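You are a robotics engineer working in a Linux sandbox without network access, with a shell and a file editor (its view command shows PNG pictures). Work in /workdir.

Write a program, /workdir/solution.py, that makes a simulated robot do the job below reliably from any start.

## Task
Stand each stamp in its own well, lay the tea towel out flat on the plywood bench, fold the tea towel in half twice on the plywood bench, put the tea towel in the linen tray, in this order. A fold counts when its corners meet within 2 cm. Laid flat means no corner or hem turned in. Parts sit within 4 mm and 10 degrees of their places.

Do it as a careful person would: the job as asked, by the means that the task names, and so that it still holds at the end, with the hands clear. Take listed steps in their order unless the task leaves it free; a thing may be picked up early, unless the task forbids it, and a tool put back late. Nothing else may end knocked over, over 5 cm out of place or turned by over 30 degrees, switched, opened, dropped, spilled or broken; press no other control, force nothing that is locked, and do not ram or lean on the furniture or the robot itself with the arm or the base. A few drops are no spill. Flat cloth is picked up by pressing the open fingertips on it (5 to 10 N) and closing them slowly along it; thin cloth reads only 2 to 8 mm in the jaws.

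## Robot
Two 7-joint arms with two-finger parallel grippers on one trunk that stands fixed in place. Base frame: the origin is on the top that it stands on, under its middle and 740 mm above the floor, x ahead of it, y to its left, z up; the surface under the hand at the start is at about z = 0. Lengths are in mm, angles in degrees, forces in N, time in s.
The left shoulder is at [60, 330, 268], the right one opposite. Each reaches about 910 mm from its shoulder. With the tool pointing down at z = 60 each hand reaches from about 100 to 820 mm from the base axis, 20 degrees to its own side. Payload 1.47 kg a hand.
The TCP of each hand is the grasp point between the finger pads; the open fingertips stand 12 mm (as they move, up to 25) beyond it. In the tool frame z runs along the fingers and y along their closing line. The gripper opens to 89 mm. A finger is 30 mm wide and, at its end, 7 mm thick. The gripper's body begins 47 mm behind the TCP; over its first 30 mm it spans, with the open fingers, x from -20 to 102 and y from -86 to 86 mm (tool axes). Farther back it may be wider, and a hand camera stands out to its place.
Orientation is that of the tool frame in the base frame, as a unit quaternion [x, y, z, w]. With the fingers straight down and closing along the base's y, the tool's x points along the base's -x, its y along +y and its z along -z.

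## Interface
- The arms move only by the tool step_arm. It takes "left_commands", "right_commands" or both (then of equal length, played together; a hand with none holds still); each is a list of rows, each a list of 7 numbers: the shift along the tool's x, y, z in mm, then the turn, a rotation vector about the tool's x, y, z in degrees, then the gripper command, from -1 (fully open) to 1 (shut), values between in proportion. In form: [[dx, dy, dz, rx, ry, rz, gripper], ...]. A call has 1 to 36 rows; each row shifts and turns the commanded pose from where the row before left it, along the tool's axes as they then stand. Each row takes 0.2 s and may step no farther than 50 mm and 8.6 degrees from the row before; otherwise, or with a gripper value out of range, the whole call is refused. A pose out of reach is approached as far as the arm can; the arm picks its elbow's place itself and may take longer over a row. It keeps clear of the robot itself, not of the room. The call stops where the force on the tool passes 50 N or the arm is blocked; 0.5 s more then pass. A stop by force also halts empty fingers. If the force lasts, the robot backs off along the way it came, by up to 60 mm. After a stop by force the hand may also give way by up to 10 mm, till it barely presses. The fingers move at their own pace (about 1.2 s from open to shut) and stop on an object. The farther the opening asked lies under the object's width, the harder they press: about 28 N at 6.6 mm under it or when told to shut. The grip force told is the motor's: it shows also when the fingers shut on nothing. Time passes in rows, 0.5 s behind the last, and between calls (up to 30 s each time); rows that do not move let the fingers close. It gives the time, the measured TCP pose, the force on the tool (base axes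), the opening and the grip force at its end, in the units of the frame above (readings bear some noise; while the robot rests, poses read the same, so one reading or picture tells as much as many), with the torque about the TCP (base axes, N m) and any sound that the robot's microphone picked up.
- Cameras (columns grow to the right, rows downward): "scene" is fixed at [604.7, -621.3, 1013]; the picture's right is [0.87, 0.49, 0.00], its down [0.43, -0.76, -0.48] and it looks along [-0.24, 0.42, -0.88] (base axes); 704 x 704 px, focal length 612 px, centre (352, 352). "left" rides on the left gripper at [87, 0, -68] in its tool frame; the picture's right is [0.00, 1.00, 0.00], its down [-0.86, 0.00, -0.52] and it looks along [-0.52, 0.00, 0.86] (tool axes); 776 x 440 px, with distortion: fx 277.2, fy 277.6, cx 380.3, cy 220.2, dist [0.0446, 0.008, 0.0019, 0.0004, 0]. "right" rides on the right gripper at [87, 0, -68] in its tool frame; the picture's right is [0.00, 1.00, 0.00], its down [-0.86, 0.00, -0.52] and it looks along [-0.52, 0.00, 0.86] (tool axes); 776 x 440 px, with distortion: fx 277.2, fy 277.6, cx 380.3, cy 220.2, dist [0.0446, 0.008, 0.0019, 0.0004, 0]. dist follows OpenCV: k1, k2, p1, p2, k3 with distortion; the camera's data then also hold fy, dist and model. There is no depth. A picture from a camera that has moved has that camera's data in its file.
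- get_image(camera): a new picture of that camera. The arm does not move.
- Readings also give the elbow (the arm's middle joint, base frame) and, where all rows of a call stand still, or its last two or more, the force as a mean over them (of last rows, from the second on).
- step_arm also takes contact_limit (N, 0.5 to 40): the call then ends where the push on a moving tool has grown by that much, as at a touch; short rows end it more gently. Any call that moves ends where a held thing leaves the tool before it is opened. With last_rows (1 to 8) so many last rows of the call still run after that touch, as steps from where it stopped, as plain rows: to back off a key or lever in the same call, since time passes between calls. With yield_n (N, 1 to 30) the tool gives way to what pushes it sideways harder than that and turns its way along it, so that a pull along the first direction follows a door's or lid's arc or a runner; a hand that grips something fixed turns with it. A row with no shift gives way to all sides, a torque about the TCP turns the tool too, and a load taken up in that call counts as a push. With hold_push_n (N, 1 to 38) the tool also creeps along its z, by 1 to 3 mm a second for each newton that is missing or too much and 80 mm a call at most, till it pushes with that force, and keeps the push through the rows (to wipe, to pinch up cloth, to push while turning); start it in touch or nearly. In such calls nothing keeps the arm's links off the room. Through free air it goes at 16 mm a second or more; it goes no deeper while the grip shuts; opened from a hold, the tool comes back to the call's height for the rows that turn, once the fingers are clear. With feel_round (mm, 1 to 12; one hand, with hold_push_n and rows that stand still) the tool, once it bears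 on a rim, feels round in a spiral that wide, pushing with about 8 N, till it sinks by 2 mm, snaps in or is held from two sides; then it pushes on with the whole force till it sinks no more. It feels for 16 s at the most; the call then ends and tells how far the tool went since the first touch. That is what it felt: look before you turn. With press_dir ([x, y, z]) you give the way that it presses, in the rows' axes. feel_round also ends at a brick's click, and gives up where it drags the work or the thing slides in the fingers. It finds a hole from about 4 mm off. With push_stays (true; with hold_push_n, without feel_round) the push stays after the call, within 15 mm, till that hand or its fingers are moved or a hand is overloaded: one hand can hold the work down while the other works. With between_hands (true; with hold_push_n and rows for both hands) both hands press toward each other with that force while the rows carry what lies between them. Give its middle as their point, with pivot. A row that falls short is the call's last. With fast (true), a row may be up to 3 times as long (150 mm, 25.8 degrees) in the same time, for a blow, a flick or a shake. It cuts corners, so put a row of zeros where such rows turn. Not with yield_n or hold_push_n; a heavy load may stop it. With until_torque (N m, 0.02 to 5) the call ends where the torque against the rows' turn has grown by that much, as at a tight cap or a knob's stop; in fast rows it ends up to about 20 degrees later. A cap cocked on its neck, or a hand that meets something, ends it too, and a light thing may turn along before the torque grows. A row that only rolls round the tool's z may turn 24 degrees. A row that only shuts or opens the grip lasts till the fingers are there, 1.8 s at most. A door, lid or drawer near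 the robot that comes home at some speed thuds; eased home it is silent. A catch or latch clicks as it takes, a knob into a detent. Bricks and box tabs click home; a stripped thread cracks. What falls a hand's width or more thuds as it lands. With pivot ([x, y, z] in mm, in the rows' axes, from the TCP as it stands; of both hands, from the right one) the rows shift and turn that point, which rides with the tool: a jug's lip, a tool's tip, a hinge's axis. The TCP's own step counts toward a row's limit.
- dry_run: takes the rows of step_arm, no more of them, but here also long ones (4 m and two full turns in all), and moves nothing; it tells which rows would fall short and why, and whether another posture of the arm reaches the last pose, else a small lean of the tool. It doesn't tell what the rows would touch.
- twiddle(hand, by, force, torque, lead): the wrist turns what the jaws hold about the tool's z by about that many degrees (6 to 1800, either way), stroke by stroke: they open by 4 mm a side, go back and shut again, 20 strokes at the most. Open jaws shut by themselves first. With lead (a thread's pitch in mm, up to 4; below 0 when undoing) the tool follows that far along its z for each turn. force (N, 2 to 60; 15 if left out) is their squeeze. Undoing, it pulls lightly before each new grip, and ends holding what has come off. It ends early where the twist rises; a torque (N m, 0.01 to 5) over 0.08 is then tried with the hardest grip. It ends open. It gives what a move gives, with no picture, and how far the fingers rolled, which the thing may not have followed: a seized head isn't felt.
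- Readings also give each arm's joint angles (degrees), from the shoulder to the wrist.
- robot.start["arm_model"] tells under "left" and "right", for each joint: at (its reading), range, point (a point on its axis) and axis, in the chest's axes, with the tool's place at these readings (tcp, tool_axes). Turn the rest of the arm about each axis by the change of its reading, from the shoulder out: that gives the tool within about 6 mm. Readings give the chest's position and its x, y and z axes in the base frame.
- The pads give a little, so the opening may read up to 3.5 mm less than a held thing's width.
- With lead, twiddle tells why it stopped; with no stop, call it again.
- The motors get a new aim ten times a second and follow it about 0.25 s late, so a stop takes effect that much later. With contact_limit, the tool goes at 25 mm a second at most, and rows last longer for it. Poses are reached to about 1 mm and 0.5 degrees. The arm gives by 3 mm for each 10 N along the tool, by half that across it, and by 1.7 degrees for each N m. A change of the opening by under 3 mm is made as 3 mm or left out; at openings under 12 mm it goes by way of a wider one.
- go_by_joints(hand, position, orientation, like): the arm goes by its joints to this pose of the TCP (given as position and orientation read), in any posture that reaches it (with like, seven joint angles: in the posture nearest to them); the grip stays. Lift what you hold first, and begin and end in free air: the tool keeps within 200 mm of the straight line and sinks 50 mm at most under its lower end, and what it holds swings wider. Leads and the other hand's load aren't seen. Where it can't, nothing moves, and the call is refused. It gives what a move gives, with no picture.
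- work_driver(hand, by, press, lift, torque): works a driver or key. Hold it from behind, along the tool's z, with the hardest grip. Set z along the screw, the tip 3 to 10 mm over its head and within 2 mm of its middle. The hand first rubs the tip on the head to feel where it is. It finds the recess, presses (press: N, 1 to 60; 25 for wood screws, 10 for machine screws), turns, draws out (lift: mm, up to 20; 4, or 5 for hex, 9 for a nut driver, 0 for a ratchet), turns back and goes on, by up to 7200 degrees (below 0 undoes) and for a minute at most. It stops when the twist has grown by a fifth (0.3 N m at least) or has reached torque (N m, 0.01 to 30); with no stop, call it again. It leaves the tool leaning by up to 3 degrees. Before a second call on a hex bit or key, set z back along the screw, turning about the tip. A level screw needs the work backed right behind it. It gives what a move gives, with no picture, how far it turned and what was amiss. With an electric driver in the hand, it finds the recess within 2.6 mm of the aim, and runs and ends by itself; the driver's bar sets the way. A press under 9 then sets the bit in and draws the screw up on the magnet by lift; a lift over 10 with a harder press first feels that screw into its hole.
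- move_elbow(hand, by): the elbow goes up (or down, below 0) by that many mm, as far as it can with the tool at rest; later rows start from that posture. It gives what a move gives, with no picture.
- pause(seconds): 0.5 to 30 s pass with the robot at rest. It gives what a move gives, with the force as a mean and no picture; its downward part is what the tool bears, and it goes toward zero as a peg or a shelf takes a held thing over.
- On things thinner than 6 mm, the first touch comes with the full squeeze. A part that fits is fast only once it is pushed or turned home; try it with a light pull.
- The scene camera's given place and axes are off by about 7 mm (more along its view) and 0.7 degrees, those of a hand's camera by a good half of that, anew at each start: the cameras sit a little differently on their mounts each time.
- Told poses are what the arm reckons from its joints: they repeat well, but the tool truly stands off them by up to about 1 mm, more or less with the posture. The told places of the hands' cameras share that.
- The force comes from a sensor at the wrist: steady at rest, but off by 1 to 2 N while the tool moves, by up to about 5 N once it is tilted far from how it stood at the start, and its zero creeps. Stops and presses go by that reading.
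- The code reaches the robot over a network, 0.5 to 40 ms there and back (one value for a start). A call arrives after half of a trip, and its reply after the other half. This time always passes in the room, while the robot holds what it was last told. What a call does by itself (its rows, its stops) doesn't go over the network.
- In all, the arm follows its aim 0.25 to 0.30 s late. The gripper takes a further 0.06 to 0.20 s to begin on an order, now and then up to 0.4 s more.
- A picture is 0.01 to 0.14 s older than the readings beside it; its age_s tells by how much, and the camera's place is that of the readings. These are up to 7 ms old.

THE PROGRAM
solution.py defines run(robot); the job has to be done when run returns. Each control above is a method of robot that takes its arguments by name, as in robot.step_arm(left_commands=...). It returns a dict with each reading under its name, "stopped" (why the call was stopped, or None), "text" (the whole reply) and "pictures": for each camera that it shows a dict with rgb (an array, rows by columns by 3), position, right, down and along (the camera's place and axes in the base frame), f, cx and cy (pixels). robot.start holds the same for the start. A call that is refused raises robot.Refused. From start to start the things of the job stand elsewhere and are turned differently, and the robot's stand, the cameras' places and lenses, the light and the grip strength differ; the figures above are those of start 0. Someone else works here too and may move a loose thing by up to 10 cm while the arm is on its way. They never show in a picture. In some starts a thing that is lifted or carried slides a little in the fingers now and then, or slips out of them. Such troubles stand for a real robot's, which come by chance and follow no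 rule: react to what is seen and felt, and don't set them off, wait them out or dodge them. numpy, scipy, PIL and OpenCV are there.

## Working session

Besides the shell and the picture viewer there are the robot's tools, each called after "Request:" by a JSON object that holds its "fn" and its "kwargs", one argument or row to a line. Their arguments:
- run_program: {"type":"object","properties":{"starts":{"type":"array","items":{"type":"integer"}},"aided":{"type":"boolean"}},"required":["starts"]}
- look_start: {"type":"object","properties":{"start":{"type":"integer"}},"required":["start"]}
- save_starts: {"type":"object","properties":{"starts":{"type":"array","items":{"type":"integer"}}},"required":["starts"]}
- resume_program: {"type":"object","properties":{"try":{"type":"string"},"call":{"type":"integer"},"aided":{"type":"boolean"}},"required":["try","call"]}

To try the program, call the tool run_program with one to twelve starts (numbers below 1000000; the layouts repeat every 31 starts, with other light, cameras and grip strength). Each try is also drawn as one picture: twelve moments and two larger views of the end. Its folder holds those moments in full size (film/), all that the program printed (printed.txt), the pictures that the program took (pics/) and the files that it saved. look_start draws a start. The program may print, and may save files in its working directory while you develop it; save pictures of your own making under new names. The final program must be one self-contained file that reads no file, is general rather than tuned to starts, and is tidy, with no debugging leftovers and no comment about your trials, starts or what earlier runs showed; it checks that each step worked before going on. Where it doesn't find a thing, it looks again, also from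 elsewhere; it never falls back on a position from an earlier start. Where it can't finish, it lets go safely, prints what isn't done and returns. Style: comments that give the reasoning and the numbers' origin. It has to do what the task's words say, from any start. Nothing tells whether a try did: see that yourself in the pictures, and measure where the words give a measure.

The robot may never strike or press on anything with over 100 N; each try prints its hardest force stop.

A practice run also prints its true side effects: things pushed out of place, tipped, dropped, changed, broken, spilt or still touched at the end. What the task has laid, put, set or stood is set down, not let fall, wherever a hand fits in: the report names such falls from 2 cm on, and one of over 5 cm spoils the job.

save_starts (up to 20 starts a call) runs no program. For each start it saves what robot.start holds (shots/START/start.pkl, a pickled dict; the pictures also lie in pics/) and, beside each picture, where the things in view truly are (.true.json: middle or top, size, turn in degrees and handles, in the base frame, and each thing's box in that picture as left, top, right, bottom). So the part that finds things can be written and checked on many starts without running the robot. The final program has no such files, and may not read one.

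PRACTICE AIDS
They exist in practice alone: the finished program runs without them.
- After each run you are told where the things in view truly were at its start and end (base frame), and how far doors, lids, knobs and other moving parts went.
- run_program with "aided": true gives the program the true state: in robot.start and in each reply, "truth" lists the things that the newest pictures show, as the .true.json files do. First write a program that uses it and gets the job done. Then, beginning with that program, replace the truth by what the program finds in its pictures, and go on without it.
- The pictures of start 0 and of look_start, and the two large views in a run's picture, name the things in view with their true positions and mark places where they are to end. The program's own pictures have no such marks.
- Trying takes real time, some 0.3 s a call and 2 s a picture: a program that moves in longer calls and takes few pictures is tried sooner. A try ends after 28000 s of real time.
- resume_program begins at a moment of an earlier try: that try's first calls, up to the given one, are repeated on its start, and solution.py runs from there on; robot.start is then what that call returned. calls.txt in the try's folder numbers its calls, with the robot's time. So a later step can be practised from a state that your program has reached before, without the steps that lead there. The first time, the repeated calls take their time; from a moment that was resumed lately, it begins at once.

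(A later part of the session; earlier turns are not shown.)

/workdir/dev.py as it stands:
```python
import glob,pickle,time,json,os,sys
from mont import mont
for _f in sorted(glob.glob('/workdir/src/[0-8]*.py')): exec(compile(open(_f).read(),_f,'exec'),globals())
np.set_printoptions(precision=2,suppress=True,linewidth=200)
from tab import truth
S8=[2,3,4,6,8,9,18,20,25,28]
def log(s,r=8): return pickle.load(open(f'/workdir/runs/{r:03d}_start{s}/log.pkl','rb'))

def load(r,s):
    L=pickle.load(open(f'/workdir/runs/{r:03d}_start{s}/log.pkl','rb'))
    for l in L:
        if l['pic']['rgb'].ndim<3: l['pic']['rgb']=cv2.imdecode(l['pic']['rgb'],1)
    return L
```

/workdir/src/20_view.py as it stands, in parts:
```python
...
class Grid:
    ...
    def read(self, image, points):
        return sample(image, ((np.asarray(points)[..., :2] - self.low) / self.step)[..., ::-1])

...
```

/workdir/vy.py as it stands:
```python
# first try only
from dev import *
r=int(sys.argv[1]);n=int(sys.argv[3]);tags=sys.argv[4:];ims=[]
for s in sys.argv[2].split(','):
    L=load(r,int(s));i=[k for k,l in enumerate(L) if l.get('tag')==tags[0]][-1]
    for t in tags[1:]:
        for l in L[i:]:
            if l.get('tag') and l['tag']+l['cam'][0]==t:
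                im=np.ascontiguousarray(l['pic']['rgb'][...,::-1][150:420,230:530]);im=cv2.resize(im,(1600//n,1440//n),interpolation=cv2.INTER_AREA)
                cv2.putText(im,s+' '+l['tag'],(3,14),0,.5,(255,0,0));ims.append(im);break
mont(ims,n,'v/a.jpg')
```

Request:
{"fn": "run_program", "kwargs": {
  "starts": [0,1,5,18,22,26,30,31,32,36,49,57],
  "aided": true
}}

```text
start 0: the program ran to its end; ended at 297 s after 130 calls; force stops 0; side effects: none; picture: runs/024_start0/film.png
truly, at the start (base frame, mm): round stamp middle [555.0, 492.0, 13.0], turned -3.0 degrees; square stamp middle [431.0, 268.0, 35.0], turned 16.0 degrees; triangle stamp middle [526.0, 335.0, 35.0], turned 90.0 degrees; hexagon stamp middle [458.0, 161.0, 26.0], turned 83.0 degrees; oblong stamp middle [484.0, 322.0, 35.0], turned 167.0 degrees; oval stamp middle [491.0, 250.0, 35.0], turned -142.0 degrees; diamond stamp middle [548.0, 260.0, 35.0], turned 2.0 degrees; pentagon stamp middle [474.0, 449.0, 26.0], turned -82.0 degrees; tea towel middle [419.0, -66.0, 10.0], its own corners [[573.0, -75.0, 1.0], [534.0, 15.0, 29.0], [273.0, -16.0, 1.0], [298.0, -122.0, 1.0]], 41% lying open; plywood bench top [186.0, -40.0, 0.0], turned 90.0 degrees; linen tray top [386.0, -426.0, 4.0], turned 111.0 degrees; stamp board middle [406.0, 305.0, 5.0], turned 90.0 degrees; stamp holder middle [336.0, 305.0, 18.0], turned 90.0 degrees
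truly, at the end (base frame, mm): round stamp middle [555.0, 492.0, 13.0], turned -3.0 degrees; square stamp middle [431.0, 268.0, 35.0], turned 16.0 degrees; triangle stamp middle [526.0, 335.0, 35.0], turned 90.0 degrees; hexagon stamp middle [458.0, 161.0, 26.0], turned 83.0 degrees; oblong stamp middle [484.0, 322.0, 35.0], turned 167.0 degrees; oval stamp middle [491.0, 250.0, 35.0], turned -142.0 degrees; diamond stamp middle [548.0, 260.0, 35.0], turned 2.0 degrees; pentagon stamp middle [474.0, 449.0, 26.0], turned -82.0 degrees; tea towel middle [395.0, -451.0, 11.0], its own corners [[271.0, -440.0, 6.0], [297.0, -456.0, 9.0], [270.0, -412.0, 12.0], [265.0, -430.0, 5.0]], 27% lying open; plywood bench top [186.0, -40.0, 0.0], turned 90.0 degrees; linen tray top [386.0, -427.0, 4.0], turned 111.0 degrees; stamp holder middle [336.0, 305.0, 18.0], turned 90.0 degrees; stamp board middle [406.0, 305.0, 5.0], turned 90.0 degrees; linen tray middle [386.0, -427.0, 13.0], turned 111.0 degrees
EXP flat [427, 425, 307, 311, 539, 513] [ 1 15 16  2]
EXP F1 [220 331] [7, 8]
EXP right (54, 1.0, 16) [7.9, 3.2] [[8, -1, -1], [21, 0, 2]] before [-5  4] 172
EXP F2 [161 227] [21, 20, 22, 50, 39, 38]
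EXP T [30, 19, 11, 51, 28, 41]

start 1: the program ran to its end; ended at 302 s after 147 calls; force stops 0; side effects: none; picture: runs/024_start1/film.png
truly, at the start (base frame, mm): round stamp middle [518.0, 496.0, 26.0], turned 115.0 degrees; square stamp middle [490.0, 279.0, 35.0], turned 107.0 degrees; triangle stamp middle [576.0, 385.0, 35.0], turned 90.0 degrees; hexagon stamp middle [581.0, 265.0, 35.0], turned 90.0 degrees; oblong stamp middle [505.0, 363.0, 35.0], turned 14.0 degrees; oval stamp middle [557.0, 205.0, 26.0], turned -67.0 degrees; diamond stamp middle [581.0, 325.0, 35.0], turned 90.0 degrees; pentagon stamp middle [483.0, 435.0, 35.0], turned -127.0 degrees; tea towel middle [384.0, 16.0, 12.0], its own corners [[527.0, 66.0, 1.0], [458.0, 139.0, 35.0], [224.0, 19.0, 1.0], [292.0, -79.0, 1.0]], 40% lying open; plywood bench top [236.0, 10.0, 0.0], turned 90.0 degrees; linen tray top [459.0, -359.0, 4.0], turned 115.0 degrees; stamp holder middle [386.0, 355.0, 18.0], turned 90.0 degrees; stamp board middle [456.0, 355.0, 5.0], turned 90.0 degrees
truly, at the end (base frame, mm): round stamp middle [518.0, 496.0, 26.0], turned 115.0 degrees; square stamp middle [490.0, 279.0, 35.0], turned 107.0 degrees; triangle stamp middle [576.0, 385.0, 35.0], turned 90.0 degrees; hexagon stamp middle [581.0, 265.0, 35.0], turned 90.0 degrees; oblong stamp middle [505.0, 363.0, 35.0], turned 14.0 degrees; oval stamp middle [557.0, 205.0, 26.0], turned -67.0 degrees; diamond stamp middle [581.0, 325.0, 35.0], turned 90.0 degrees; pentagon stamp middle [483.0, 435.0, 35.0], turned -127.0 degrees; tea towel middle [434.0, -37.0, 3.0], its own corners [[539.0, 119.0, 1.0], [527.0, 120.0, 1.0], [542.0, -180.0, 1.0], [536.0, -158.0, 3.0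]], 50% lying open; plywood bench top [236.0, 10.0, 0.0], turned 90.0 degrees; linen tray top [463.0, -356.0, 4.0], turned 111.0 degrees; linen tray middle [463.0, -356.0, 13.0], turned 111.0 degrees
EXP flat [423, 427, 308, 306, 541, 507] [ 4 16 15  1]
EXP F1 [217 328] [5, 5]
EXP left (54, 1.0, 16) 5.3 [[24, 2, 7], [11, 1, 3]] before [4 1]
EXP moved [[8, -7], [0, -23]] [6 1]
EXP right (70, 1.0, 16) [0.0, 3.3] [[-4, 51, -52], [-14, 52, -49]] before [2 4] 188
EXP right (40, 1.0, 16) [2.6, 4.0] [[4, 43, -52], [14, -3, -3]] before [ 2 -2] 179
EXP trouble two layers not held

start 5: the program ran to its end; ended at 365 s after 173 calls; force stops 0; side effects: none; picture: runs/024_start5/film.png
truly, at the start (base frame, mm): round stamp middle [561.0, 356.0, 35.0], turned 11.0 degrees; square stamp middle [461.0, 275.0, 35.0], turned 90.0 degrees; triangle stamp middle [439.0, 337.0, 35.0], turned -145.0 degrees; hexagon stamp middle [531.0, 215.0, 35.0], turned 90.0 degrees; oblong stamp middle [443.0, 382.0, 35.0], turned -92.0 degrees; oval stamp middle [483.0, 209.0, 35.0], turned -147.0 degrees; diamond stamp middle [531.0, 275.0, 35.0], turned 90.0 degrees; pentagon stamp middle [413.0, 486.0, 11.0], turned 14.0 degrees; tea towel middle [413.0, -81.0, 12.0], its own corners [[562.0, -60.0, 1.0], [517.0, 16.0, 30.0], [260.0, -38.0, 1.0], [300.0, -143.0, 1.0]], 42% lying open; linen tray top [386.0, -414.0, 4.0], turned 78.0 degrees; stamp board middle [406.0, 305.0, 5.0], turned 90.0 degrees; stamp holder middle [336.0, 305.0, 18.0], turned 90.0 degrees; linen tray middle [386.0, -414.0, 13.0], turned 78.0 degrees
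truly, at the end (base frame, mm): round stamp middle [561.0, 356.0, 35.0], turned 11.0 degrees; square stamp middle [461.0, 275.0, 35.0], turned 90.0 degrees; triangle stamp middle [439.0, 337.0, 35.0], turned -145.0 degrees; hexagon stamp middle [531.0, 215.0, 35.0], turned 90.0 degrees; oblong stamp middle [443.0, 382.0, 35.0], turned -92.0 degrees; oval stamp middle [483.0, 209.0, 35.0], turned -147.0 degrees; diamond stamp middle [531.0, 275.0, 35.0], turned 90.0 degrees; pentagon stamp middle [413.0, 486.0, 11.0], turned 14.0 degrees; tea towel middle [373.0, -448.0, 13.0], its own corners [[296.0, -346.0, 22.0], [323.0, -334.0, 15.0], [284.0, -384.0, 8.0], [299.0, -402.0, 12.0]], 26% lying open; plywood bench top [186.0, -40.0, 0.0], turned 90.0 degrees; linen tray top [386.0, -414.0, 4.0], turned 78.0 degrees; stamp holder middle [336.0, 305.0, 18.0], turned 90.0 degrees; stamp board middle [406.0, 305.0, 5.0], turned 90.0 degrees; linen tray middle [386.0, -414.0, 13.0], turned 78.0 degrees
EXP flat [421, 426, 307, 307, 540, 506] [ 7 16 15  1]
EXP F1 [215 334] [29, 27]
EXP left (70, 1.0, 16) 4.1 [[16, 3, 8], [38, 7, -3]] before [-29   1]
EXP moved [[5, -10], [3, -7]] [1 1]
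EXP right (40, 1.0, 16) [2.9, 1.9] [[13, 0, 13], [11, 0, -14]] before [18 21] 175
EXP F2 [169 220] [35, 22, 38, 58, 27, 60]
EXP T [30, 23, 56, 63, 42, 72]

start 18: the program ran to its end; ended at 306 s after 133 calls; force stops 0; side effects: none; picture: runs/024_start18/film.png
truly, at the start (base frame, mm): round stamp middle [497.0, 478.0, 35.0], turned -24.0 degrees; square stamp middle [417.0, 257.0, 35.0], turned -81.0 degrees; triangle stamp middle [476.0, 385.0, 35.0], turned 90.0 degrees; hexagon stamp middle [497.0, 199.0, 26.0], turned 132.0 degrees; oblong stamp middle [406.0, 374.0, 35.0], turned 170.0 degrees; oval stamp middle [397.0, 210.0, 26.0], turned 91.0 degrees; diamond stamp middle [476.0, 287.0, 35.0], turned -119.0 degrees; pentagon stamp middle [409.0, 447.0, 35.0], turned 90.0 degrees; tea towel middle [305.0, -7.0, 13.0], its own corners [[455.0, -4.0, 1.0], [418.0, 79.0, 29.0], [155.0, 42.0, 1.0], [188.0, -67.0, 1.0]], 40% lying open; plywood bench top [136.0, 10.0, 0.0], turned 90.0 degrees; linen tray top [315.0, -377.0, 4.0], turned 101.0 degrees; stamp holder middle [286.0, 355.0, 18.0], turned 90.0 degrees; stamp board middle [356.0, 355.0, 5.0], turned 90.0 degrees
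truly, at the end (base frame, mm): round stamp middle [497.0, 478.0, 35.0], turned -24.0 degrees; square stamp middle [417.0, 257.0, 35.0], turned -81.0 degrees; triangle stamp middle [476.0, 385.0, 35.0], turned 90.0 degrees; hexagon stamp middle [497.0, 199.0, 26.0], turned 132.0 degrees; oblong stamp middle [406.0, 374.0, 35.0], turned 170.0 degrees; oval stamp middle [397.0, 210.0, 26.0], turned 91.0 degrees; diamond stamp middle [476.0, 287.0, 35.0], turned -119.0 degrees; pentagon stamp middle [409.0, 447.0, 35.0], turned 90.0 degrees; tea towel middle [325.0, -393.0, 10.0], its own corners [[216.0, -369.0, 11.0], [213.0, -347.0, 12.0], [211.0, -338.0, 12.0], [205.0, -345.0, 5.0]], 26% lying open; plywood bench top [136.0, 10.0, 0.0], turned 90.0 degrees; linen tray top [315.0, -377.0, 4.0], turned 101.0 degrees; stamp board middle [356.0, 355.0, 5.0], turned 90.0 degrees; stamp holder middle [286.0, 355.0, 18.0], turned 90.0 degrees; linen tray middle [315.0, -377.0, 13.0], turned 101.0 degrees
EXP flat [426, 420, 305, 309, 537, 507] [ 1 16 18  6]
EXP F1 [217 335] [3, 12]
EXP right (54, 1.0, 16) [6.0, 3.7] [[10, 0, 20], [12, 0, -3]] before [-3  0] 167
EXP F2 [159 221] [24, 17, 33, 21, 29, 13]
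EXP T [22, 11, 27, 9, 31, 10]

start 22: the program ran to its end; ended at 289 s after 145 calls; force stops 0; side effects: none; picture: runs/024_start22/film.png
truly, at the start (base frame, mm): round stamp middle [581.0, 445.0, 35.0], turned 90.0 degrees; square stamp middle [516.0, 307.0, 35.0], turned -120.0 degrees; triangle stamp middle [576.0, 385.0, 35.0], turned 90.0 degrees; hexagon stamp middle [581.0, 265.0, 35.0], turned 90.0 degrees; oblong stamp middle [484.0, 420.0, 35.0], turned 46.0 degrees; oval stamp middle [545.0, 204.0, 11.0], turned -47.0 degrees; diamond stamp middle [589.0, 200.0, 26.0], turned -133.0 degrees; pentagon stamp middle [508.0, 543.0, 11.0], turned 2.0 degrees; tea towel middle [377.0, -24.0, 10.0], its own corners [[529.0, -21.0, 1.0], [486.0, 59.0, 30.0], [228.0, 20.0, 1.0], [261.0, -89.0, 1.0]], 42% lying open; linen tray top [410.0, -373.0, 4.0], turned 80.0 degrees; stamp holder middle [386.0, 355.0, 18.0], turned 90.0 degrees; stamp board middle [456.0, 355.0, 5.0], turned 90.0 degrees
truly, at the end (base frame, mm): round stamp middle [581.0, 445.0, 35.0], turned 90.0 degrees; square stamp middle [516.0, 307.0, 35.0], turned -120.0 degrees; triangle stamp middle [576.0, 385.0, 35.0], turned 90.0 degrees; hexagon stamp middle [581.0, 265.0, 35.0], turned 90.0 degrees; oblong stamp middle [484.0, 420.0, 35.0], turned 46.0 degrees; oval stamp middle [545.0, 204.0, 11.0], turned -47.0 degrees; diamond stamp middle [589.0, 200.0, 26.0], turned -133.0 degrees; pentagon stamp middle [508.0, 543.0, 11.0], turned 2.0 degrees; tea towel middle [440.0, -78.0, 4.0], its own corners [[496.0, 86.0, 7.0], [512.0, 94.0, 3.0], [572.0, -195.0, 2.0], [552.0, -200.0, 3.0]], 50% lying open; plywood bench top [236.0, 10.0, 0.0], turned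 90.0 degrees; linen tray top [408.0, -367.0, 4.0], turned 83.0 degrees; linen tray middle [408.0, -367.0, 13.0], turned 83.0 degrees
EXP flat [421, 429, 309, 310, 543, 508] [ 9 16 15  1]
EXP F1 [225 329] [30, 18]
EXP left (54, 1.0, 16) 4.1 [[32, 21, 0], [19, 1, 26]] before [30  0]
EXP moved [[-8, -11], [10, -12]] [ 1 19]
EXP right (70, 1.0, 16) [11.6, 0.0] [[33, 7, 0], [11, 3, 0]] before [17  6] 172
solution.py:1996: RuntimeWarning: divide by zero encountered in scalar divide
  M=M-np.cross(tip,F);return round(float(-M@np.cross([0,0,1],[*o,0])/F[2]),1),round(F[2],1),round(float(F[:2]@o),1)
EXP right (40, 1.0, 16) [4.8, 0.0] [[31, 2, -5], [11, 1, -4]] before [20  7] 182
EXP trouble two layers not held

start 26: the program ran to its end; ended at 300 s after 140 calls; force stops 0; side effects: none; picture: runs/024_start26/film.png
truly, at the start (base frame, mm): round stamp middle [558.0, 509.0, 13.0], turned 35.0 degrees; square stamp middle [424.0, 255.0, 35.0], turned -14.0 degrees; triangle stamp middle [552.0, 355.0, 35.0], turned 91.0 degrees; hexagon stamp middle [531.0, 215.0, 35.0], turned 90.0 degrees; oblong stamp middle [431.0, 322.0, 35.0], turned 4.0 degrees; oval stamp middle [451.0, 208.0, 35.0], turned 92.0 degrees; diamond stamp middle [544.0, 151.0, 26.0], turned -143.0 degrees; pentagon stamp middle [452.0, 379.0, 35.0], turned -146.0 degrees; tea towel middle [377.0, -91.0, 10.0], its own corners [[528.0, -85.0, 1.0], [484.0, -12.0, 29.0], [226.0, -45.0, 1.0], [260.0, -155.0, 1.0]], 42% lying open; plywood bench top [186.0, -40.0, 0.0], turned 90.0 degrees; linen tray top [357.0, -434.0, 4.0], turned 97.0 degrees; stamp board middle [406.0, 305.0, 5.0], turned 90.0 degrees; stamp holder middle [336.0, 305.0, 18.0], turned 90.0 degrees
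truly, at the end (base frame, mm): round stamp middle [558.0, 509.0, 13.0], turned 35.0 degrees; square stamp middle [424.0, 255.0, 35.0], turned -14.0 degrees; triangle stamp middle [552.0, 355.0, 35.0], turned 91.0 degrees; hexagon stamp middle [531.0, 215.0, 35.0], turned 90.0 degrees; oblong stamp middle [431.0, 322.0, 35.0], turned 4.0 degrees; oval stamp middle [451.0, 208.0, 35.0], turned 92.0 degrees; diamond stamp middle [544.0, 151.0, 26.0], turned -143.0 degrees; pentagon stamp middle [452.0, 379.0, 35.0], turned -146.0 degrees; tea towel middle [439.0, -89.0, 4.0], its own corners [[551.0, 42.0, 3.0], [531.0, 5.0, 1.0], [530.0, -251.0, 1.0], [532.0, -241.0, 3.0]], 48% lying open; plywood bench top [186.0, -40.0, 0.0], turned 90.0 degrees; linen tray top [357.0, -434.0, 4.0], turned 97.0 degrees; linen tray middle [357.0, -434.0, 13.0], turned 97.0 degrees
EXP flat [421, 427, 309, 310, 540, 509] [ 5 16 16  1]
EXP F1 [218 332] [7, 6]
EXP left (70, 1.0, 16) 4.8 [[22, 2, 15], [11, 0, -1]] before [6 0]
EXP moved [[3, -22], [-4, -58]] [3 1]
EXP right (40, 1.0, 16) [1.6, 2.1] [[4, 40, -52], [14, 0, -8]] before [0 6] 194
EXP right (54, 1.0, 16) [2.1, 1.6] [[10, 40, -53], [14, 1, 2]] before [-4  7] 189
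EXP trouble two layers not held

start 30: the program ran to its end; ended at 251 s after 113 calls; force stops 0; side effects: none; picture: runs/024_start30/film.png
truly, at the start (base frame, mm): round stamp middle [549.0, 384.0, 35.0], turned 105.0 degrees; square stamp middle [478.0, 261.0, 35.0], turned -155.0 degrees; triangle stamp middle [576.0, 335.0, 35.0], turned 90.0 degrees; hexagon stamp middle [546.0, 115.0, 13.0], turned -14.0 degrees; oblong stamp middle [513.0, 323.0, 35.0], turned -170.0 degrees; oval stamp middle [471.0, 164.0, 26.0], turned 77.0 degrees; diamond stamp middle [579.0, 251.0, 35.0], turned 57.0 degrees; pentagon stamp middle [491.0, 381.0, 35.0], turned 63.0 degrees; tea towel middle [392.0, -80.0, 11.0], its own corners [[541.0, -60.0, 1.0], [494.0, 16.0, 29.0], [239.0, -47.0, 1.0], [283.0, -151.0, 1.0]], 42% lying open; plywood bench top [236.0, -40.0, 0.0], turned 90.0 degrees; linen tray top [447.0, -416.0, 4.0], turned 101.0 degrees; stamp holder middle [386.0, 305.0, 18.0], turned 90.0 degrees; stamp board middle [456.0, 305.0, 5.0], turned 90.0 degrees
truly, at the end (base frame, mm): round stamp middle [549.0, 384.0, 35.0], turned 105.0 degrees; square stamp middle [478.0, 261.0, 35.0], turned -155.0 degrees; triangle stamp middle [576.0, 335.0, 35.0], turned 90.0 degrees; hexagon stamp middle [530.0, 123.0, 13.0], turned -66.0 degrees; oblong stamp middle [513.0, 323.0, 35.0], turned -170.0 degrees; oval stamp middle [471.0, 164.0, 26.0], turned 77.0 degrees; diamond stamp middle [579.0, 251.0, 35.0], turned 57.0 degrees; pentagon stamp middle [491.0, 381.0, 35.0], turned 63.0 degrees; tea towel middle [434.0, -130.0, 3.0], its own corners [[547.0, 20.0, 1.0], [536.0, 13.0, 1.0], [528.0, -289.0, 1.0], [515.0, -270.0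, 3.0]], 50% lying open; plywood bench top [236.0, -40.0, 0.0], turned 90.0 degrees; linen tray top [447.0, -416.0, 4.0], turned 101.0 degrees; linen tray middle [447.0, -416.0, 13.0], turned 101.0 degrees
EXP flat [418, 439, 309, 309, 551, 505] [ 1 16  1  1]
EXP F1 [218 331] [7, 22]
EXP left (40, 1.0, 16) 11.6 [[20, -2, 0], [15, 27, -53]] before [6 1]
EXP moved [[2, -1], [-1, -8]] [1 1]
EXP trouble the left arm fell short

start 31: the program ran to its end; ended at 300 s after 133 calls; force stops 0; side effects: none; picture: runs/024_start31/film.png
truly, at the start (base frame, mm): round stamp middle [555.0, 492.0, 13.0], turned -3.0 degrees; square stamp middle [431.0, 268.0, 35.0], turned 16.0 degrees; triangle stamp middle [526.0, 335.0, 35.0], turned 90.0 degrees; hexagon stamp middle [458.0, 161.0, 26.0], turned 83.0 degrees; oblong stamp middle [484.0, 322.0, 35.0], turned 167.0 degrees; oval stamp middle [491.0, 250.0, 35.0], turned -142.0 degrees; diamond stamp middle [548.0, 260.0, 35.0], turned 2.0 degrees; pentagon stamp middle [474.0, 450.0, 26.0], turned -82.0 degrees; tea towel middle [419.0, -66.0, 10.0], its own corners [[573.0, -75.0, 1.0], [534.0, 15.0, 29.0], [273.0, -15.0, 1.0], [298.0, -122.0, 1.0]], 41% lying open; plywood bench top [186.0, -40.0, 0.0], turned 90.0 degrees; linen tray top [386.0, -426.0, 4.0], turned 111.0 degrees; stamp board middle [406.0, 305.0, 5.0], turned 90.0 degrees; stamp holder middle [336.0, 305.0, 18.0], turned 90.0 degrees
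truly, at the end (base frame, mm): round stamp middle [555.0, 492.0, 13.0], turned -3.0 degrees; square stamp middle [431.0, 268.0, 35.0], turned 16.0 degrees; triangle stamp middle [526.0, 335.0, 35.0], turned 90.0 degrees; hexagon stamp middle [458.0, 161.0, 26.0], turned 83.0 degrees; oblong stamp middle [484.0, 322.0, 35.0], turned 167.0 degrees; oval stamp middle [491.0, 250.0, 35.0], turned -142.0 degrees; diamond stamp middle [548.0, 260.0, 35.0], turned 2.0 degrees; pentagon stamp middle [474.0, 450.0, 26.0], turned -82.0 degrees; tea towel middle [396.0, -443.0, 10.0], its own corners [[285.0, -471.0, 7.0], [303.0, -462.0, 9.0], [261.0, -371.0, 10.0], [265.0, -381.0, 5.0]], 31% lying open; plywood bench top [186.0, -40.0, 0.0], turned 90.0 degrees; linen tray top [386.0, -426.0, 4.0], turned 111.0 degrees; stamp holder middle [336.0, 305.0, 18.0], turned 90.0 degrees; stamp board middle [406.0, 305.0, 5.0], turned 90.0 degrees; linen tray middle [386.0, -426.0, 13.0], turned 111.0 degrees
EXP flat [427, 423, 308, 310, 540, 510] [ 1 15 16 10]
EXP F1 [219 329] [4, 17]
EXP right (70, 1.0, 16) [3.6, 3.6] [[18, 0, 5], [3, 0, -1]] before [3 0] 171
EXP F2 [178 229] [25, 40, 17, 62, 52, 23]
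EXP T [20, 11, 92, 100, 102, 89]

start 32: the program ran to its end; ended at 358 s after 174 calls; force stops 0; side effects: none; picture: runs/024_start32/film.png
truly, at the start (base frame, mm): round stamp middle [518.0, 496.0, 26.0], turned 115.0 degrees; square stamp middle [490.0, 279.0, 35.0], turned 107.0 degrees; triangle stamp middle [576.0, 385.0, 35.0], turned 90.0 degrees; hexagon stamp middle [581.0, 265.0, 35.0], turned 90.0 degrees; oblong stamp middle [505.0, 363.0, 35.0], turned 14.0 degrees; oval stamp middle [557.0, 205.0, 26.0], turned -67.0 degrees; diamond stamp middle [581.0, 325.0, 35.0], turned 90.0 degrees; pentagon stamp middle [483.0, 435.0, 35.0], turned -127.0 degrees; tea towel middle [384.0, 16.0, 12.0], its own corners [[527.0, 66.0, 1.0], [458.0, 139.0, 35.0], [224.0, 19.0, 1.0], [292.0, -79.0, 1.0]], 40% lying open; plywood bench top [236.0, 10.0, 0.0], turned 90.0 degrees; linen tray top [459.0, -359.0, 4.0], turned 115.0 degrees; stamp holder middle [386.0, 355.0, 18.0], turned 90.0 degrees; stamp board middle [456.0, 355.0, 5.0], turned 90.0 degrees; linen tray middle [459.0, -359.0, 13.0], turned 115.0 degrees
truly, at the end (base frame, mm): round stamp middle [518.0, 496.0, 26.0], turned 115.0 degrees; square stamp middle [490.0, 279.0, 35.0], turned 107.0 degrees; triangle stamp middle [576.0, 385.0, 35.0], turned 90.0 degrees; hexagon stamp middle [581.0, 265.0, 35.0], turned 90.0 degrees; oblong stamp middle [505.0, 363.0, 35.0], turned 14.0 degrees; oval stamp middle [557.0, 205.0, 26.0], turned -67.0 degrees; diamond stamp middle [581.0, 325.0, 35.0], turned 90.0 degrees; pentagon stamp middle [483.0, 435.0, 35.0], turned -127.0 degrees; tea towel middle [464.0, -363.0, 9.0], its own corners [[318.0, -340.0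, 5.0], [354.0, -307.0, 7.0], [345.0, -371.0, 7.0], [351.0, -363.0, 7.0]], 29% lying open; plywood bench top [236.0, 10.0, 0.0], turned 90.0 degrees; linen tray top [460.0, -361.0, 4.0], turned 114.0 degrees; stamp holder middle [386.0, 355.0, 18.0], turned 90.0 degrees; stamp board middle [456.0, 355.0, 5.0], turned 90.0 degrees; linen tray middle [460.0, -361.0, 13.0], turned 114.0 degrees
EXP flat [425, 427, 306, 309, 540, 510] [ 2 16 16  1]
EXP F1 [219 331] [6, 5]
EXP left (70, 1.0, 16) 7.1 [[1, 3, -8], [18, 3, -1]] before [-4  4]
EXP moved [[-7, -47], [0, -37]] [ 7 11]
EXP right (40, 1.0, 16) [0.0, 3.2] [[4, 47, -53], [-5, 47, -50]] before [4 3] 182
EXP right (54, 1.0, 16) [3.9, 3.7] [[27, 1, -6], [16, 0, -1]] before [9 0] 169
EXP F2 [173 229] [39, 17, 32, 64, 41, 47]
EXP T [48, 10, 40, 64, 41, 56]

start 36: the program ran to its end; ended at 358 s after 169 calls; force stops 0; side effects: none; picture: runs/024_start36/film.png
truly, at the start (base frame, mm): round stamp middle [561.0, 356.0, 35.0], turned 11.0 degrees; square stamp middle [461.0, 275.0, 35.0], turned 90.0 degrees; triangle stamp middle [439.0, 337.0, 35.0], turned -145.0 degrees; hexagon stamp middle [531.0, 215.0, 35.0], turned 90.0 degrees; oblong stamp middle [443.0, 382.0, 35.0], turned -92.0 degrees; oval stamp middle [483.0, 209.0, 35.0], turned -147.0 degrees; diamond stamp middle [531.0, 275.0, 35.0], turned 90.0 degrees; pentagon stamp middle [413.0, 486.0, 11.0], turned 14.0 degrees; tea towel middle [413.0, -81.0, 12.0], its own corners [[562.0, -60.0, 1.0], [517.0, 16.0, 30.0], [260.0, -38.0, 1.0], [300.0, -143.0, 1.0]], 42% lying open; plywood bench top [186.0, -40.0, 0.0], turned 90.0 degrees; linen tray top [386.0, -414.0, 4.0], turned 78.0 degrees; stamp holder middle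 [336.0, 305.0, 18.0], turned 90.0 degrees; stamp board middle [406.0, 305.0, 5.0], turned 90.0 degrees
truly, at the end (base frame, mm): round stamp middle [561.0, 356.0, 35.0], turned 11.0 degrees; square stamp middle [461.0, 275.0, 35.0], turned 90.0 degrees; triangle stamp middle [439.0, 337.0, 35.0], turned -145.0 degrees; hexagon stamp middle [531.0, 215.0, 35.0], turned 90.0 degrees; oblong stamp middle [443.0, 382.0, 35.0], turned -92.0 degrees; oval stamp middle [483.0, 209.0, 35.0], turned -147.0 degrees; diamond stamp middle [531.0, 275.0, 35.0], turned 90.0 degrees; pentagon stamp middle [413.0, 486.0, 11.0], turned 14.0 degrees; tea towel middle [383.0, -428.0, 10.0], its own corners [[277.0, -322.0, 5.0], [299.0, -328.0, 18.0], [295.0, -381.0, 10.0], [290.0, -388.0, 13.0]], 28% lying open; plywood bench top [186.0, -40.0, 0.0], turned 90.0 degrees; linen tray top [386.0, -414.0, 4.0], turned 78.0 degrees; stamp holder middle [336.0, 305.0, 18.0], turned 90.0 degrees; stamp board middle [406.0, 305.0, 5.0], turned 90.0 degrees; linen tray middle [386.0, -414.0, 13.0], turned 78.0 degrees
EXP flat [419, 426, 306, 307, 538, 505] [ 9 16 15  1]
EXP F1 [216 331] [5, 5]
EXP left (40, 1.0, 16) 4.8 [[13, 0, -3], [12, 0, 16]] before [-4  2]
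EXP moved [[-2, -11], [0, -5]] [ 1 23]
EXP right (54, 1.0, 16) [3.2, 2.3] [[16, 4, -6], [12, 1, 0]] before [0 4] 190
EXP F2 [182 225] [24, 4, 59, 62, 63, 58]
EXP T [26, 9, 67, 53, 61, 60]

start 49: the program ran to its end; ended at 314 s after 132 calls; force stops 0; side effects: none; picture: runs/024_start49/film.png
truly, at the start (base frame, mm): round stamp middle [497.0, 478.0, 35.0], turned -24.0 degrees; square stamp middle [417.0, 257.0, 35.0], turned -81.0 degrees; triangle stamp middle [476.0, 385.0, 35.0], turned 90.0 degrees; hexagon stamp middle [497.0, 199.0, 26.0], turned 132.0 degrees; oblong stamp middle [406.0, 374.0, 35.0], turned 170.0 degrees; oval stamp middle [397.0, 210.0, 26.0], turned 91.0 degrees; diamond stamp middle [476.0, 287.0, 35.0], turned -119.0 degrees; pentagon stamp middle [409.0, 447.0, 35.0], turned 90.0 degrees; tea towel middle [305.0, -7.0, 13.0], its own corners [[455.0, -4.0, 1.0], [418.0, 79.0, 29.0], [155.0, 42.0, 1.0], [188.0, -67.0, 1.0]], 40% lying open; linen tray top [315.0, -377.0, 4.0], turned 101.0 degrees; stamp board middle [356.0, 355.0, 5.0], turned 90.0 degrees; stamp holder middle [286.0, 355.0, 18.0], turned 90.0 degrees
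truly, at the end (base frame, mm): round stamp middle [497.0, 478.0, 35.0], turned -24.0 degrees; square stamp middle [417.0, 257.0, 35.0], turned -81.0 degrees; triangle stamp middle [476.0, 385.0, 35.0], turned 90.0 degrees; hexagon stamp middle [497.0, 199.0, 26.0], turned 132.0 degrees; oblong stamp middle [406.0, 374.0, 35.0], turned 170.0 degrees; oval stamp middle [397.0, 210.0, 26.0], turned 91.0 degrees; diamond stamp middle [476.0, 287.0, 35.0], turned -119.0 degrees; pentagon stamp middle [409.0, 447.0, 35.0], turned 90.0 degrees; tea towel middle [325.0, -380.0, 15.0], its own corners [[227.0, -383.0, 8.0], [318.0, -415.0, 6.0], [209.0, -321.0, 7.0], [183.0, -311.0, 5.0]], 28% lying open; plywood bench top [136.0, 10.0, 0.0], turned 90.0 degrees; linen tray top [315.0, -377.0, 4.0], turned 101.0 degrees; stamp board middle [356.0, 355.0, 5.0], turned 90.0 degrees; stamp holder middle [286.0, 355.0, 18.0], turned 90.0 degrees; linen tray middle [315.0, -377.0, 13.0], turned 101.0 degrees
EXP flat [426, 423, 308, 307, 538, 510] [ 1 16 17  4]
EXP F1 [218 327] [4, 9]
EXP right (70, 1.0, 16) [8.8, 4.5] [[9, 0, 2], [20, -4, 37]] before [0 3] 168
EXP F2 [138 227] [99, 88, 13, 119, 81, 109]
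EXP T [96, 27, 84, 143, 64, 170]

start 57: the program ran to its end; ended at 298 s after 143 calls; force stops 0; side effects: none; picture: runs/024_start57/film.png
truly, at the start (base frame, mm): round stamp middle [558.0, 509.0, 13.0], turned 35.0 degrees; square stamp middle [424.0, 255.0, 35.0], turned -14.0 degrees; triangle stamp middle [552.0, 355.0, 35.0], turned 91.0 degrees; hexagon stamp middle [531.0, 215.0, 35.0], turned 90.0 degrees; oblong stamp middle [431.0, 322.0, 35.0], turned 4.0 degrees; oval stamp middle [451.0, 208.0, 35.0], turned 92.0 degrees; diamond stamp middle [544.0, 151.0, 26.0], turned -143.0 degrees; pentagon stamp middle [452.0, 379.0, 35.0], turned -146.0 degrees; tea towel middle [377.0, -91.0, 10.0], its own corners [[528.0, -85.0, 1.0], [484.0, -12.0, 29.0], [226.0, -45.0, 1.0], [260.0, -155.0, 1.0]], 42% lying open; plywood bench top [186.0, -40.0, 0.0], turned 90.0 degrees; linen tray top [357.0, -434.0, 4.0], turned 97.0 degrees; stamp holder middle [336.0, 305.0, 18.0], turned 90.0 degrees; stamp board middle [406.0, 305.0, 5.0], turned 90.0 degrees
truly, at the end (base frame, mm): round stamp middle [558.0, 509.0, 13.0], turned 35.0 degrees; square stamp middle [424.0, 255.0, 35.0], turned -14.0 degrees; triangle stamp middle [552.0, 355.0, 35.0], turned 91.0 degrees; hexagon stamp middle [531.0, 215.0, 35.0], turned 90.0 degrees; oblong stamp middle [431.0, 322.0, 35.0], turned 4.0 degrees; oval stamp middle [451.0, 208.0, 35.0], turned 92.0 degrees; diamond stamp middle [544.0, 151.0, 26.0], turned -143.0 degrees; pentagon stamp middle [452.0, 379.0, 35.0], turned -146.0 degrees; tea towel middle [437.0, -99.0, 4.0], its own corners [[553.0, 39.0, 1.0], [532.0, 21.0, 1.0], [529.0, -249.0, 1.0], [535.0, -212.0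, 2.0]], 48% lying open; plywood bench top [186.0, -40.0, 0.0], turned 90.0 degrees; linen tray top [357.0, -434.0, 4.0], turned 97.0 degrees; linen tray middle [357.0, -434.0, 13.0], turned 97.0 degrees
EXP flat [424, 427, 309, 310, 541, 510] [ 4 16 16  1]
EXP F1 [217 328] [6, 7]
EXP left (70, 1.0, 16) 14.5 [[6, 3, -1], [17, -5, -5]] before [-6  1]
EXP moved [[-3, -48], [8, -38]] [1 1]
EXP right (40, 1.0, 16) [2.7, 2.0] [[10, 41, -52], [11, 0, -3]] before [6 2] 184
EXP right (54, 1.0, 16) [2.4, 4.4] [[-6, 56, -52], [11, -1, -8]] before [ 1 22] 182
EXP trouble two layers not held
```

```bash
cd /workdir; for s in 0 1 5 18 22 26 30 31 32 36 49 57; do echo == $s; grep -h "EXP level\|EXP rock\|EXP shut\|EXP left\|EXP right" runs/024_start$s/notes.txt | sed 's/np.float64//g; s/array//g; s/EXP //' | cut -c1-130 | tr '\n' '|' | sed 's/|level/\nlevel/g; s/shut//g; s/  */ /g'; echo; done
```

```text
== 0
level [(10.7, (7.8), -1.1), (34.0, (6.2), 0.8)] [([0.1, 0.1, 0.4]), ([-0.2, -0.2, 0.1])]| [37.6, 36.4] [(30.3, (7.4), 3.4), (12.1, (6.2), 3.4)] | [21.6, 21.2] [(21.8, (7.1), 3.3), (19.1, (5.8), 3.4)] | [13.1, 3.2] [(23.4, (7.1), 2.1), (2.7, (6.4), 1.5)] |right (54, 1.0, 16) [7.9, 3.2] [[8, -1, -1], [21, 0, 2]] before [-5 4] 172|
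== 1
level [(32.4, (6.7), 0.9)] [([ 0.2, 0.1, -0.2])]|rock -1 [(5.3, (7.7), 0.7)] [ 24.7 -180. 0.2 2.2]|rock 0.5 [(28.7, (6.4), 0.6)] [ 25. -180. 0.1 2.7]|rock 1 [(26.0, (6.7), 1.1)] [ 25.5 -179.9 0.1 3.4]|rock 0.5 [(24.6, (6.5), 1.3)] [ 25.5 -179.9 0.1 3.4]|rock -1 [(23.6, (7.4), 0.6)] [ 25. -180.3 0.1 2.9]| [38.3] [(31.1, (7.1), 3.5)] | [22.1] [(19.5, (5.8), 3.2)] | [5.9] [(19.7, (7.0), 1.6)] |left (54, 1.0, 16) 5.3 [[24, 2, 7], [11, 1, 3]] before [4 1]
level [(51.5, (6.6), -0.8), (47.2, (0.6), -0.3)] [([-0.1, 0.2, 0.5]), ([-0.1, -0.3, -0.1])]| [51.2, 52.1] [(33.0, (7.3), 2.6), (33.0, (7.1), 4.0)] | [34.6, 34.3] [(16.7, (1.3), -0.6), (-1.7, (1.1), 0.5)] stopped in row 10 (right hand): the held thing left the tool; the comm| [1.3, 4.0] [(11.0, (6.4), 1.0), (-3.1, (5.2), -0.3)] |right (70, 1.0, 16) [0.0, 3.3] [[-4, 51, -52], [-14, 52, -49]] before [2 4] 188
level [(6.5, (6.5), -0.6), (28.3, (6.0), 0.4)] [([-0.1, 0.2, 0.6]), ([-0.2, 0.1, 0.3])]| [30.0, 30.4] [(21.1, (7.1), 2.8), (23.4, (8.3), 4.4)] | [18.8, 18.8] [(16.2, (7.8), 1.3), (17.0, (1.4), 0.5)] | [3.3, 4.3] [(4.2, (6.0), 1.5), (7.4, (7.7), 1.8)] |right (40, 1.0, 16) [2.6, 4.0] [[4, 43, -52], [14, -3, -3]] before [ 2 -2] 179|
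== 5
level [(26.1, (6.8), 1.1)] [([ 0. , 0.2, -0.3])]|rock -1 [(-1.7, (7.4), 0.4)] [ 20.6 -185.7 0.1 1.6]|rock 0.5 [(18.5, (6.3), 0.3)] [ 21. -185.7 0.2 2.1]|rock 1 [(32.2, (7.4), 1.4)] [ 21. -185.5 0.1 2.7]|rock 0.5 [(31.5, (7.4), 1.0)] [ 20.8 -185.5 0.2 2.7]|rock -1 [(15.0, (7.9), 1.0)] [ 20.8 -185.6 -0. 2.3]| [56.4] [(-19.0, (0.4), 0.3)] stopped in row 7 (left hand): the held thing left the tool; the commanded pose is now the measur| [30.0] [(9.9, (5.6), 3.2)] | [4.3] [(7.2, (7.3), 0.9)] |left (70, 1.0, 16) 4.1 [[16, 3, 8], [38, 7, -3]] before [-29 1]
level [(-8.6, (6.7), -0.0), (31.2, (7.8), 1.0)] [([0.2, 0.3, 0. ]), ([-0.1, -0.2, 0.1])]| [29.3, 30.7] [(2.3, (7.2), 0.3), (26.2, (6.2), 3.6)] | [18.7, 18.7] [(-25.9, (1.4), 0.2), (13.4, (3.0), -0.4)] stopped in row 5 (left hand): the held thing left the tool; the comma| [11.5, 12.5] [(2.6, (6.3), 1.6), (10.2, (4.6), 2.9)] |right (40, 1.0, 16) [2.9, 1.9] [[13, 0, 13], [11, 0, -14]] before [18 21] 175|
== 18
level [(-1.4, (5.9), -0.7), (19.9, (6.9), 1.8)] [([0.1, 0.1, 0.4]), ([ 0.1, -0. , 0.5])]| [38.9, 38.4] [(12.7, (6.8), 3.6), (12.4, (6.6), 4.3)] | [21.6, 21.6] [(14.7, (6.7), 3.4), (6.3, (6.9), 4.2)] | [8.7, 3.7] [(2.9, (7.3), 2.7), (-16.8, (4.6), 1.7)] |right (54, 1.0, 16) [6.0, 3.7] [[10, 0, 20], [12, 0, -3]] before [-3 0] 167|
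== 22
level [(18.2, (6.8), 1.4)] [([-0. , 0.3, -0.2])]| [37.9] [(-1.4, (7.1), 1.8)] | [20.9] [(-0.4, (6.8), 2.1)] | [4.1] [(-4.3, (6.4), 2.7)] |left (54, 1.0, 16) 4.1 [[32, 21, 0], [19, 1, 26]] before [30 0]
level [(25.4, (5.4), -0.6), (73.8, (5.7), -1.8)] [([ 0. , -0.1, 0.2]), ([-0.2, -0.1, 0.3])]| [50.4, 50.8] [(37.4, (8.1), 1.2), (48.9, (7.7), 0.8)] | [30.4, 31.6] [(28.4, (8.2), 2.1), (39.4, (10.6), 1.7)] | [11.6, 0.0] [(18.2, (5.5), 3.3), (-194.4, (-0.3), -0.4)] |right (70, 1.0, 16) [11.6, 0.0] [[33, 7, 0], [11, 3, 0]] before [17 6] 172
level [(inf, (0.0), -0.3), (53.4, (6.0), -0.1)] [([-0.1, -0. , 0.1]), ([-0.3, 0.2, 0.2])]| [29.3, 29.5] [(25.1, (6.8), 1.6), (33.4, (8.8), 1.7)] | [18.1, 19.6] [(17.9, (7.0), 0.5), (35.8, (9.3), 1.8)] | [10.8, 11.6] [(13.1, (6.8), 1.2), (41.5, (7.2), 1.9)] |right (40, 1.0, 16) [4.8, 0.0] [[31, 2, -5], [11, 1, -4]] before [20 7] 182|
== 26
level [(4.8, (7.4), 2.2)] [([ 0.1, 0.2, -0.4])]| [50.8] [(13.2, (5.0), 1.9)] | [29.2] [(-0.7, (5.8), 4.5)] | [5.3] [(-38.6, (5.1), 4.2)] |left (70, 1.0, 16) 4.8 [[22, 2, 15], [11, 0, -1]] before [6 0]
level [(46.2, (6.0), -0.4), (28.9, (7.3), 0.7)] [([-0.1, -0.1, 0.5]), ([-0.1, -0.2, 0.2])]| [30.4, 29.9] [(52.4, (6.5), 2.5), (23.5, (5.2), 2.0)] | [17.9, 20.5] [(30.9, (6.8), 3.3), (24.1, (9.7), 4.1)] | [15.2, 15.6] [(24.4, (8.2), 1.3), (-98.5, (-0.2), -0.2)] |right (40, 1.0, 16) [1.6, 2.1] [[4, 40, -52], [14, 0, -8]] before [0 6] 194
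level [(40.3, (6.0), -0.3), (38.8, (8.1), 1.1)] [([0. , 0.3, 0.6]), ([-0.2, -0.3, 0.5])]| [36.1, 35.2] [(52.4, (6.5), 2.3), (25.8, (9.2), 2.0)] | [29.7, 29.7] [(1502.8, (0.1), -1.0), (32.6, (1.3), -1.1)] stopped in row 4 (left hand): the held thing left the tool; the com| [11.3, 9.9] [(288.3, (0.6), -1.0), (53.2, (2.7), -0.8)] stopped in row 6 (right hand): the held thing left the tool; the comm|right (54, 1.0, 16) [2.1, 1.6] [[10, 40, -53], [14, 1, 2]] before [-4 7] 189|
== 30
level [(28.4, (6.3), 1.1)] [([ 0.3, -0. , -0.2])]| [27.7] [(24.9, (5.8), 3.2)] | [19.1] [(20.0, (6.4), 1.3)] | [11.6] [(7.5, (6.3), 3.0)] |left (40, 1.0, 16) 11.6 [[20, -2, 0], [15, 27, -53]] before [6 1]|
== 31
level [(-2.8, (4.1), -0.3), (29.8, (9.4), 2.4)] [([-0.1, -0.1, 0.3]), ([-0.3, -0.4, 0.6])]| [50.0, 50.4] [(23.9, (8.0), 2.2), (13.9, (6.4), 3.2)] | [30.0, 30.9] [(18.1, (6.8), 3.9), (10.8, (6.2), 3.8)] | [4.0, 3.6] [(-0.4, (6.9), 1.2), (16.3, (5.7), 1.1)] |right (70, 1.0, 16) [3.6, 3.6] [[18, 0, 5], [3, 0, -1]] before [3 0] 171|
== 32
level [(33.2, (7.9), 2.0)] [([ 0. , 0.2, -0.4])]| [50.4] [(32.1, (6.6), 3.8)] | [31.3] [(26.7, (7.7), 4.3)] | [8.1] [(-4.4, (6.7), -0.5)] |left (70, 1.0, 16) 7.1 [[1, 3, -8], [18, 3, -1]] before [-4 4]
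level [(39.3, (6.3), -1.5), (-30.9, (0.9), 0.2)] [([-0.2, 0.2, 0.5]), ([-0.3, 0. , -0. ])]| [28.8, 26.9] [(27.5, (2.9), -0.5), (18.8, (8.3), 4.0)] | [18.4, 17.7] [(11.4, (6.7), 2.0), (10.2, (9.3), 3.0)] | [0.0, 3.2] [(12.9, (4.8), 1.1), (19.6, (3.4), 0.5)] |right (40, 1.0, 16) [0.0, 3.2] [[4, 47, -53], [-5, 47, -50]] before [4 3] 182
level [(24.4, (7.2), -0.6), (32.5, (7.5), 0.7)] [([0.1, 0.3, 0.4]), ([ 0. , -0.3, 0.6])]| [36.8, 35.6] [(19.8, (7.4), 0.9), (25.0, (6.5), 3.2)] | [26.9, 28.3] [(105.1, (0.6), -0.5), (26.2, (1.6), 0.5)] stopped in row 6 (right hand): the held thing left the tool; the comm| [3.9, 3.7] [(6.2, (6.7), 2.1), (7.7, (3.1), 0.1)] |right (54, 1.0, 16) [3.9, 3.7] [[27, 1, -6], [16, 0, -1]] before [9 0] 169|
== 36
level [(14.0, (7.0), 1.0)] [([ 0.2, -0. , -0.1])]| [28.8] [(6.4, (6.6), 3.7)] | [19.1] [(11.7, (5.0), 0.0)] | [5.3] [(-5.1, (7.6), 3.1)] |left (40, 1.0, 16) 4.8 [[13, 0, -3], [12, 0, 16]] before [-4 2]
level [(4.3, (7.3), -0.4), (34.3, (6.7), 1.0)] [([-0.5, 0.2, 0.1]), ([-0.1, -0.3, 0.4])]| [36.8, 36.1] [(-46.5, (0.7), 0.0), (52.3, (1.8), -0.0)] stopped in row 11 (right hand): the held thing left the tool; the com| [21.2, 21.2] [(18.3, (8.3), 1.3), (20.0, (8.9), 3.9)] | [3.2, 2.3] [(-1.1, (8.2), 0.1), (-29.5, (0.8), 0.0)] |right (54, 1.0, 16) [3.2, 2.3] [[16, 4, -6], [12, 1, 0]] before [0 4] 190|
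== 49
level [(5.6, (7.2), -0.7), (37.0, (6.1), 0.9)] [([-0.1, -0. , 0.1]), ([ 0.1, -0.3, 0.8])]| [51.2, 50.5] [(23.7, (6.6), 3.7), (26.3, (8.0), 2.3)] | [30.8, 30.5] [(-47.3, (0.4), -0.0), (-5.4, (1.0), -0.1)] stopped in row 13 (right hand): the held thing left the tool; the co| [8.8, 4.5] [(-1.7, (6.5), 3.0), (3.8, (4.3), 1.7)] |right (70, 1.0, 16) [8.8, 4.5] [[9, 0, 2], [20, -4, 37]] before [0 3] 168|
== 57
level [(24.1, (7.2), 1.0)] [([-0.2, 0.1, -0.5])]| [51.2] [(32.2, (7.4), 3.6)] | [32.0] [(18.1, (6.1), 3.9)] | [14.5] [(8.3, (6.3), 3.2)] |left (70, 1.0, 16) 14.5 [[6, 3, -1], [17, -5, -5]] before [-6 1]
level [(36.6, (5.7), 0.7), (33.3, (6.1), 0.2)] [([-0.2, 0.1, 0.4]), ([-0.3, -0.2, -0.1])]| [30.4, 27.2] [(36.6, (5.9), 3.7), (30.2, (5.2), 2.9)] | [18.9, 19.2] [(12.9, (7.1), 3.3), (56.5, (2.0), 0.2)] | [15.6, 16.0] [(3.9, (6.9), 4.1), (23.6, (8.8), 3.7)] |right (40, 1.0, 16) [2.7, 2.0] [[10, 41, -52], [11, 0, -3]] before [6 2] 184
level [(28.7, (4.8), 0.3), (40.1, (7.2), 0.8)] [([-0.1, -0.2, 0.9]), ([-0.2, -0.1, 0.4])]| [38.8, 38.1] [(17.9, (7.6), 4.3), (30.7, (5.6), 3.1)] | [22.4, 21.2] [(12.4, (6.6), 4.4), (18.0, (12.4), 1.5)] | [15.1, 15.1] [(9.2, (6.5), 4.6), (33.9, (1.6), 0.0)] |right (54, 1.0, 16) [2.4, 4.4] [[-6, 56, -52], [11, -1, -8]] before [ 1 22] 182|
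```

```bash
cd /workdir && cat > an14.py <<'E'
import re,sys,numpy as np,glob
r=int(sys.argv[1])
f=lambda a,n=26:str(np.int32(a).tolist()).replace(' ','').ljust(n)
for d in sorted(glob.glob(f'runs/{r:03d}_*'),key=lambda d:int(d.split('start')[1])):
    N=open(d+'/notes.txt').read()
    if 'EXP F2' not in N: continue
    M=N[N.rindex('EXP grip F2'):];M=M[:M.index('EXP F2')];T={t:np.array(eval(c)) for t,c in re.findall(r'TRUTH (\w+) \([\d.]+, [\d.]+, (\[\[.*?\]\])',M)}
    c=T['pinched'];held=np.argsort(c[:,1])[:2];low=np.argsort(c[:,1])[2:]
    tips=np.array(eval(re.search(r'EXP laid \[.*?\] (\[\[.*\]\])',M).group(1)));t=tips[0]*[1,1,0]
    print(d.split('start')[1],M[12:40].split('\n')[0],'tip',f(tips))
    for k in ('apex','laid','open','F2'): print('    ',k.ljust(5),'held',f(T[k][held]-t),'low',f(T[k][low]-t))
E
python an14.py 24; python vy.py 24 0,18,31,36 5 pinched pinchedl liftedl laidl openl laidr
```

```text
0 [13.1, 3.2] (54, 1.0) tip [[544,74,9],[545,-97,12]] 
     apex  held [[-118,7,102],[-120,-7,98]] low [[36,23,1],[48,10,10]]    
     laid  held [[3,25,17],[2,11,13]]      low [[55,23,1],[67,9,10]]     
     open  held [[28,28,7],[16,12,4]]      low [[55,25,1],[69,12,4]]     
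     F2    held [[33,28,4],[19,12,5]]      low [[55,25,1],[69,12,8]]     
5 [5.3, 1.9] (40, 1.0) tip [[544,117,10],[544,-58,12]]
     apex  held [[-118,-42,122],[-114,-46,94]] low [[42,5,7],[13,27,22]]     
     laid  held [[-2,26,21],[-2,15,8]]     low [[60,5,9],[34,29,14]]     
     open  held [[12,33,7],[5,13,4]]       low [[63,4,10],[38,27,14]]    
     F2    held [[12,34,7],[3,13,7]]       low [[63,5,7],[37,28,16]]     
18 [8.7, 3.7] (54, 1.0) tip [[498,58,9],[497,-109,12]]
     apex  held [[-121,8,119],[-122,8,94]] low [[35,21,1],[47,11,12]]    
     laid  held [[3,12,34],[2,13,12]]      low [[40,20,1],[52,11,12]]    
     open  held [[35,4,27],[31,14,6]]      low [[37,25,1],[52,17,3]]     
     F2    held [[35,4,27],[31,15,6]]      low [[38,25,1],[52,17,7]]     
31 [4.0, 3.6] (70, 1.0) tip [[491,63,9],[491,-107,12]]
     apex  held [[-67,13,87],[-67,-1,81]]  low [[34,14,4],[81,20,1]]     
     laid  held [[1,20,17],[1,6,11]]       low [[38,15,5],[81,19,1]]     
     open  held [[29,23,15],[22,1,5]]      low [[43,12,2],[82,18,1]]     
     F2    held [[31,21,14],[23,-1,4]]     low [[42,12,4],[82,18,1]]     
32 [3.9, 3.7] (54, 1.0) tip [[582,92,9],[581,-77,12]] 
     apex  held [[-110,-19,99],[-110,-10,95]] low [[30,34,1],[52,-1,3]]     
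     laid  held [[0,18,12],[0,28,8]]       low [[42,35,3],[61,1,3]]      
     open  held [[14,16,3],[1,27,2]]       low [[41,36,1],[61,2,1]]      
     F2    held [[16,17,3],[2,28,3]]       low [[42,37,1],[61,3,3]]      
36 [3.2, 2.3] (54, 1.0) tip [[517,112,9],[517,-78,12]]
     apex  held [[-83,-35,94],[-95,-34,101]] low [[44,6,13],[40,26,1]]     
     laid  held [[13,13,9],[2,14,15]]      low [[82,5,13],[83,25,1]]     
     open  held [[18,13,4],[22,14,4]]      low [[78,6,16],[81,27,1]]     
     F2    held [[19,14,4],[23,14,5]]      low [[80,6,14],[81,27,1]]     
49 [8.8, 4.5] (70, 1.0) tip [[458,12,9],[459,-156,12]]
     apex  held [[-87,61,120],[-40,-44,4]] low [[8,51,1],[108,-19,-5]]   
     laid  held [[-3,19,49],[-35,-58,4]]   low [[-2,45,2],[107,-5,-4]]   
     open  held [[48,35,8],[7,-50,4]]      low [[54,47,3],[110,-8,-36]]  
     F2    held [[57,36,6],[6,-50,5]]      low [[54,48,1],[110,-9,-36]]  
```

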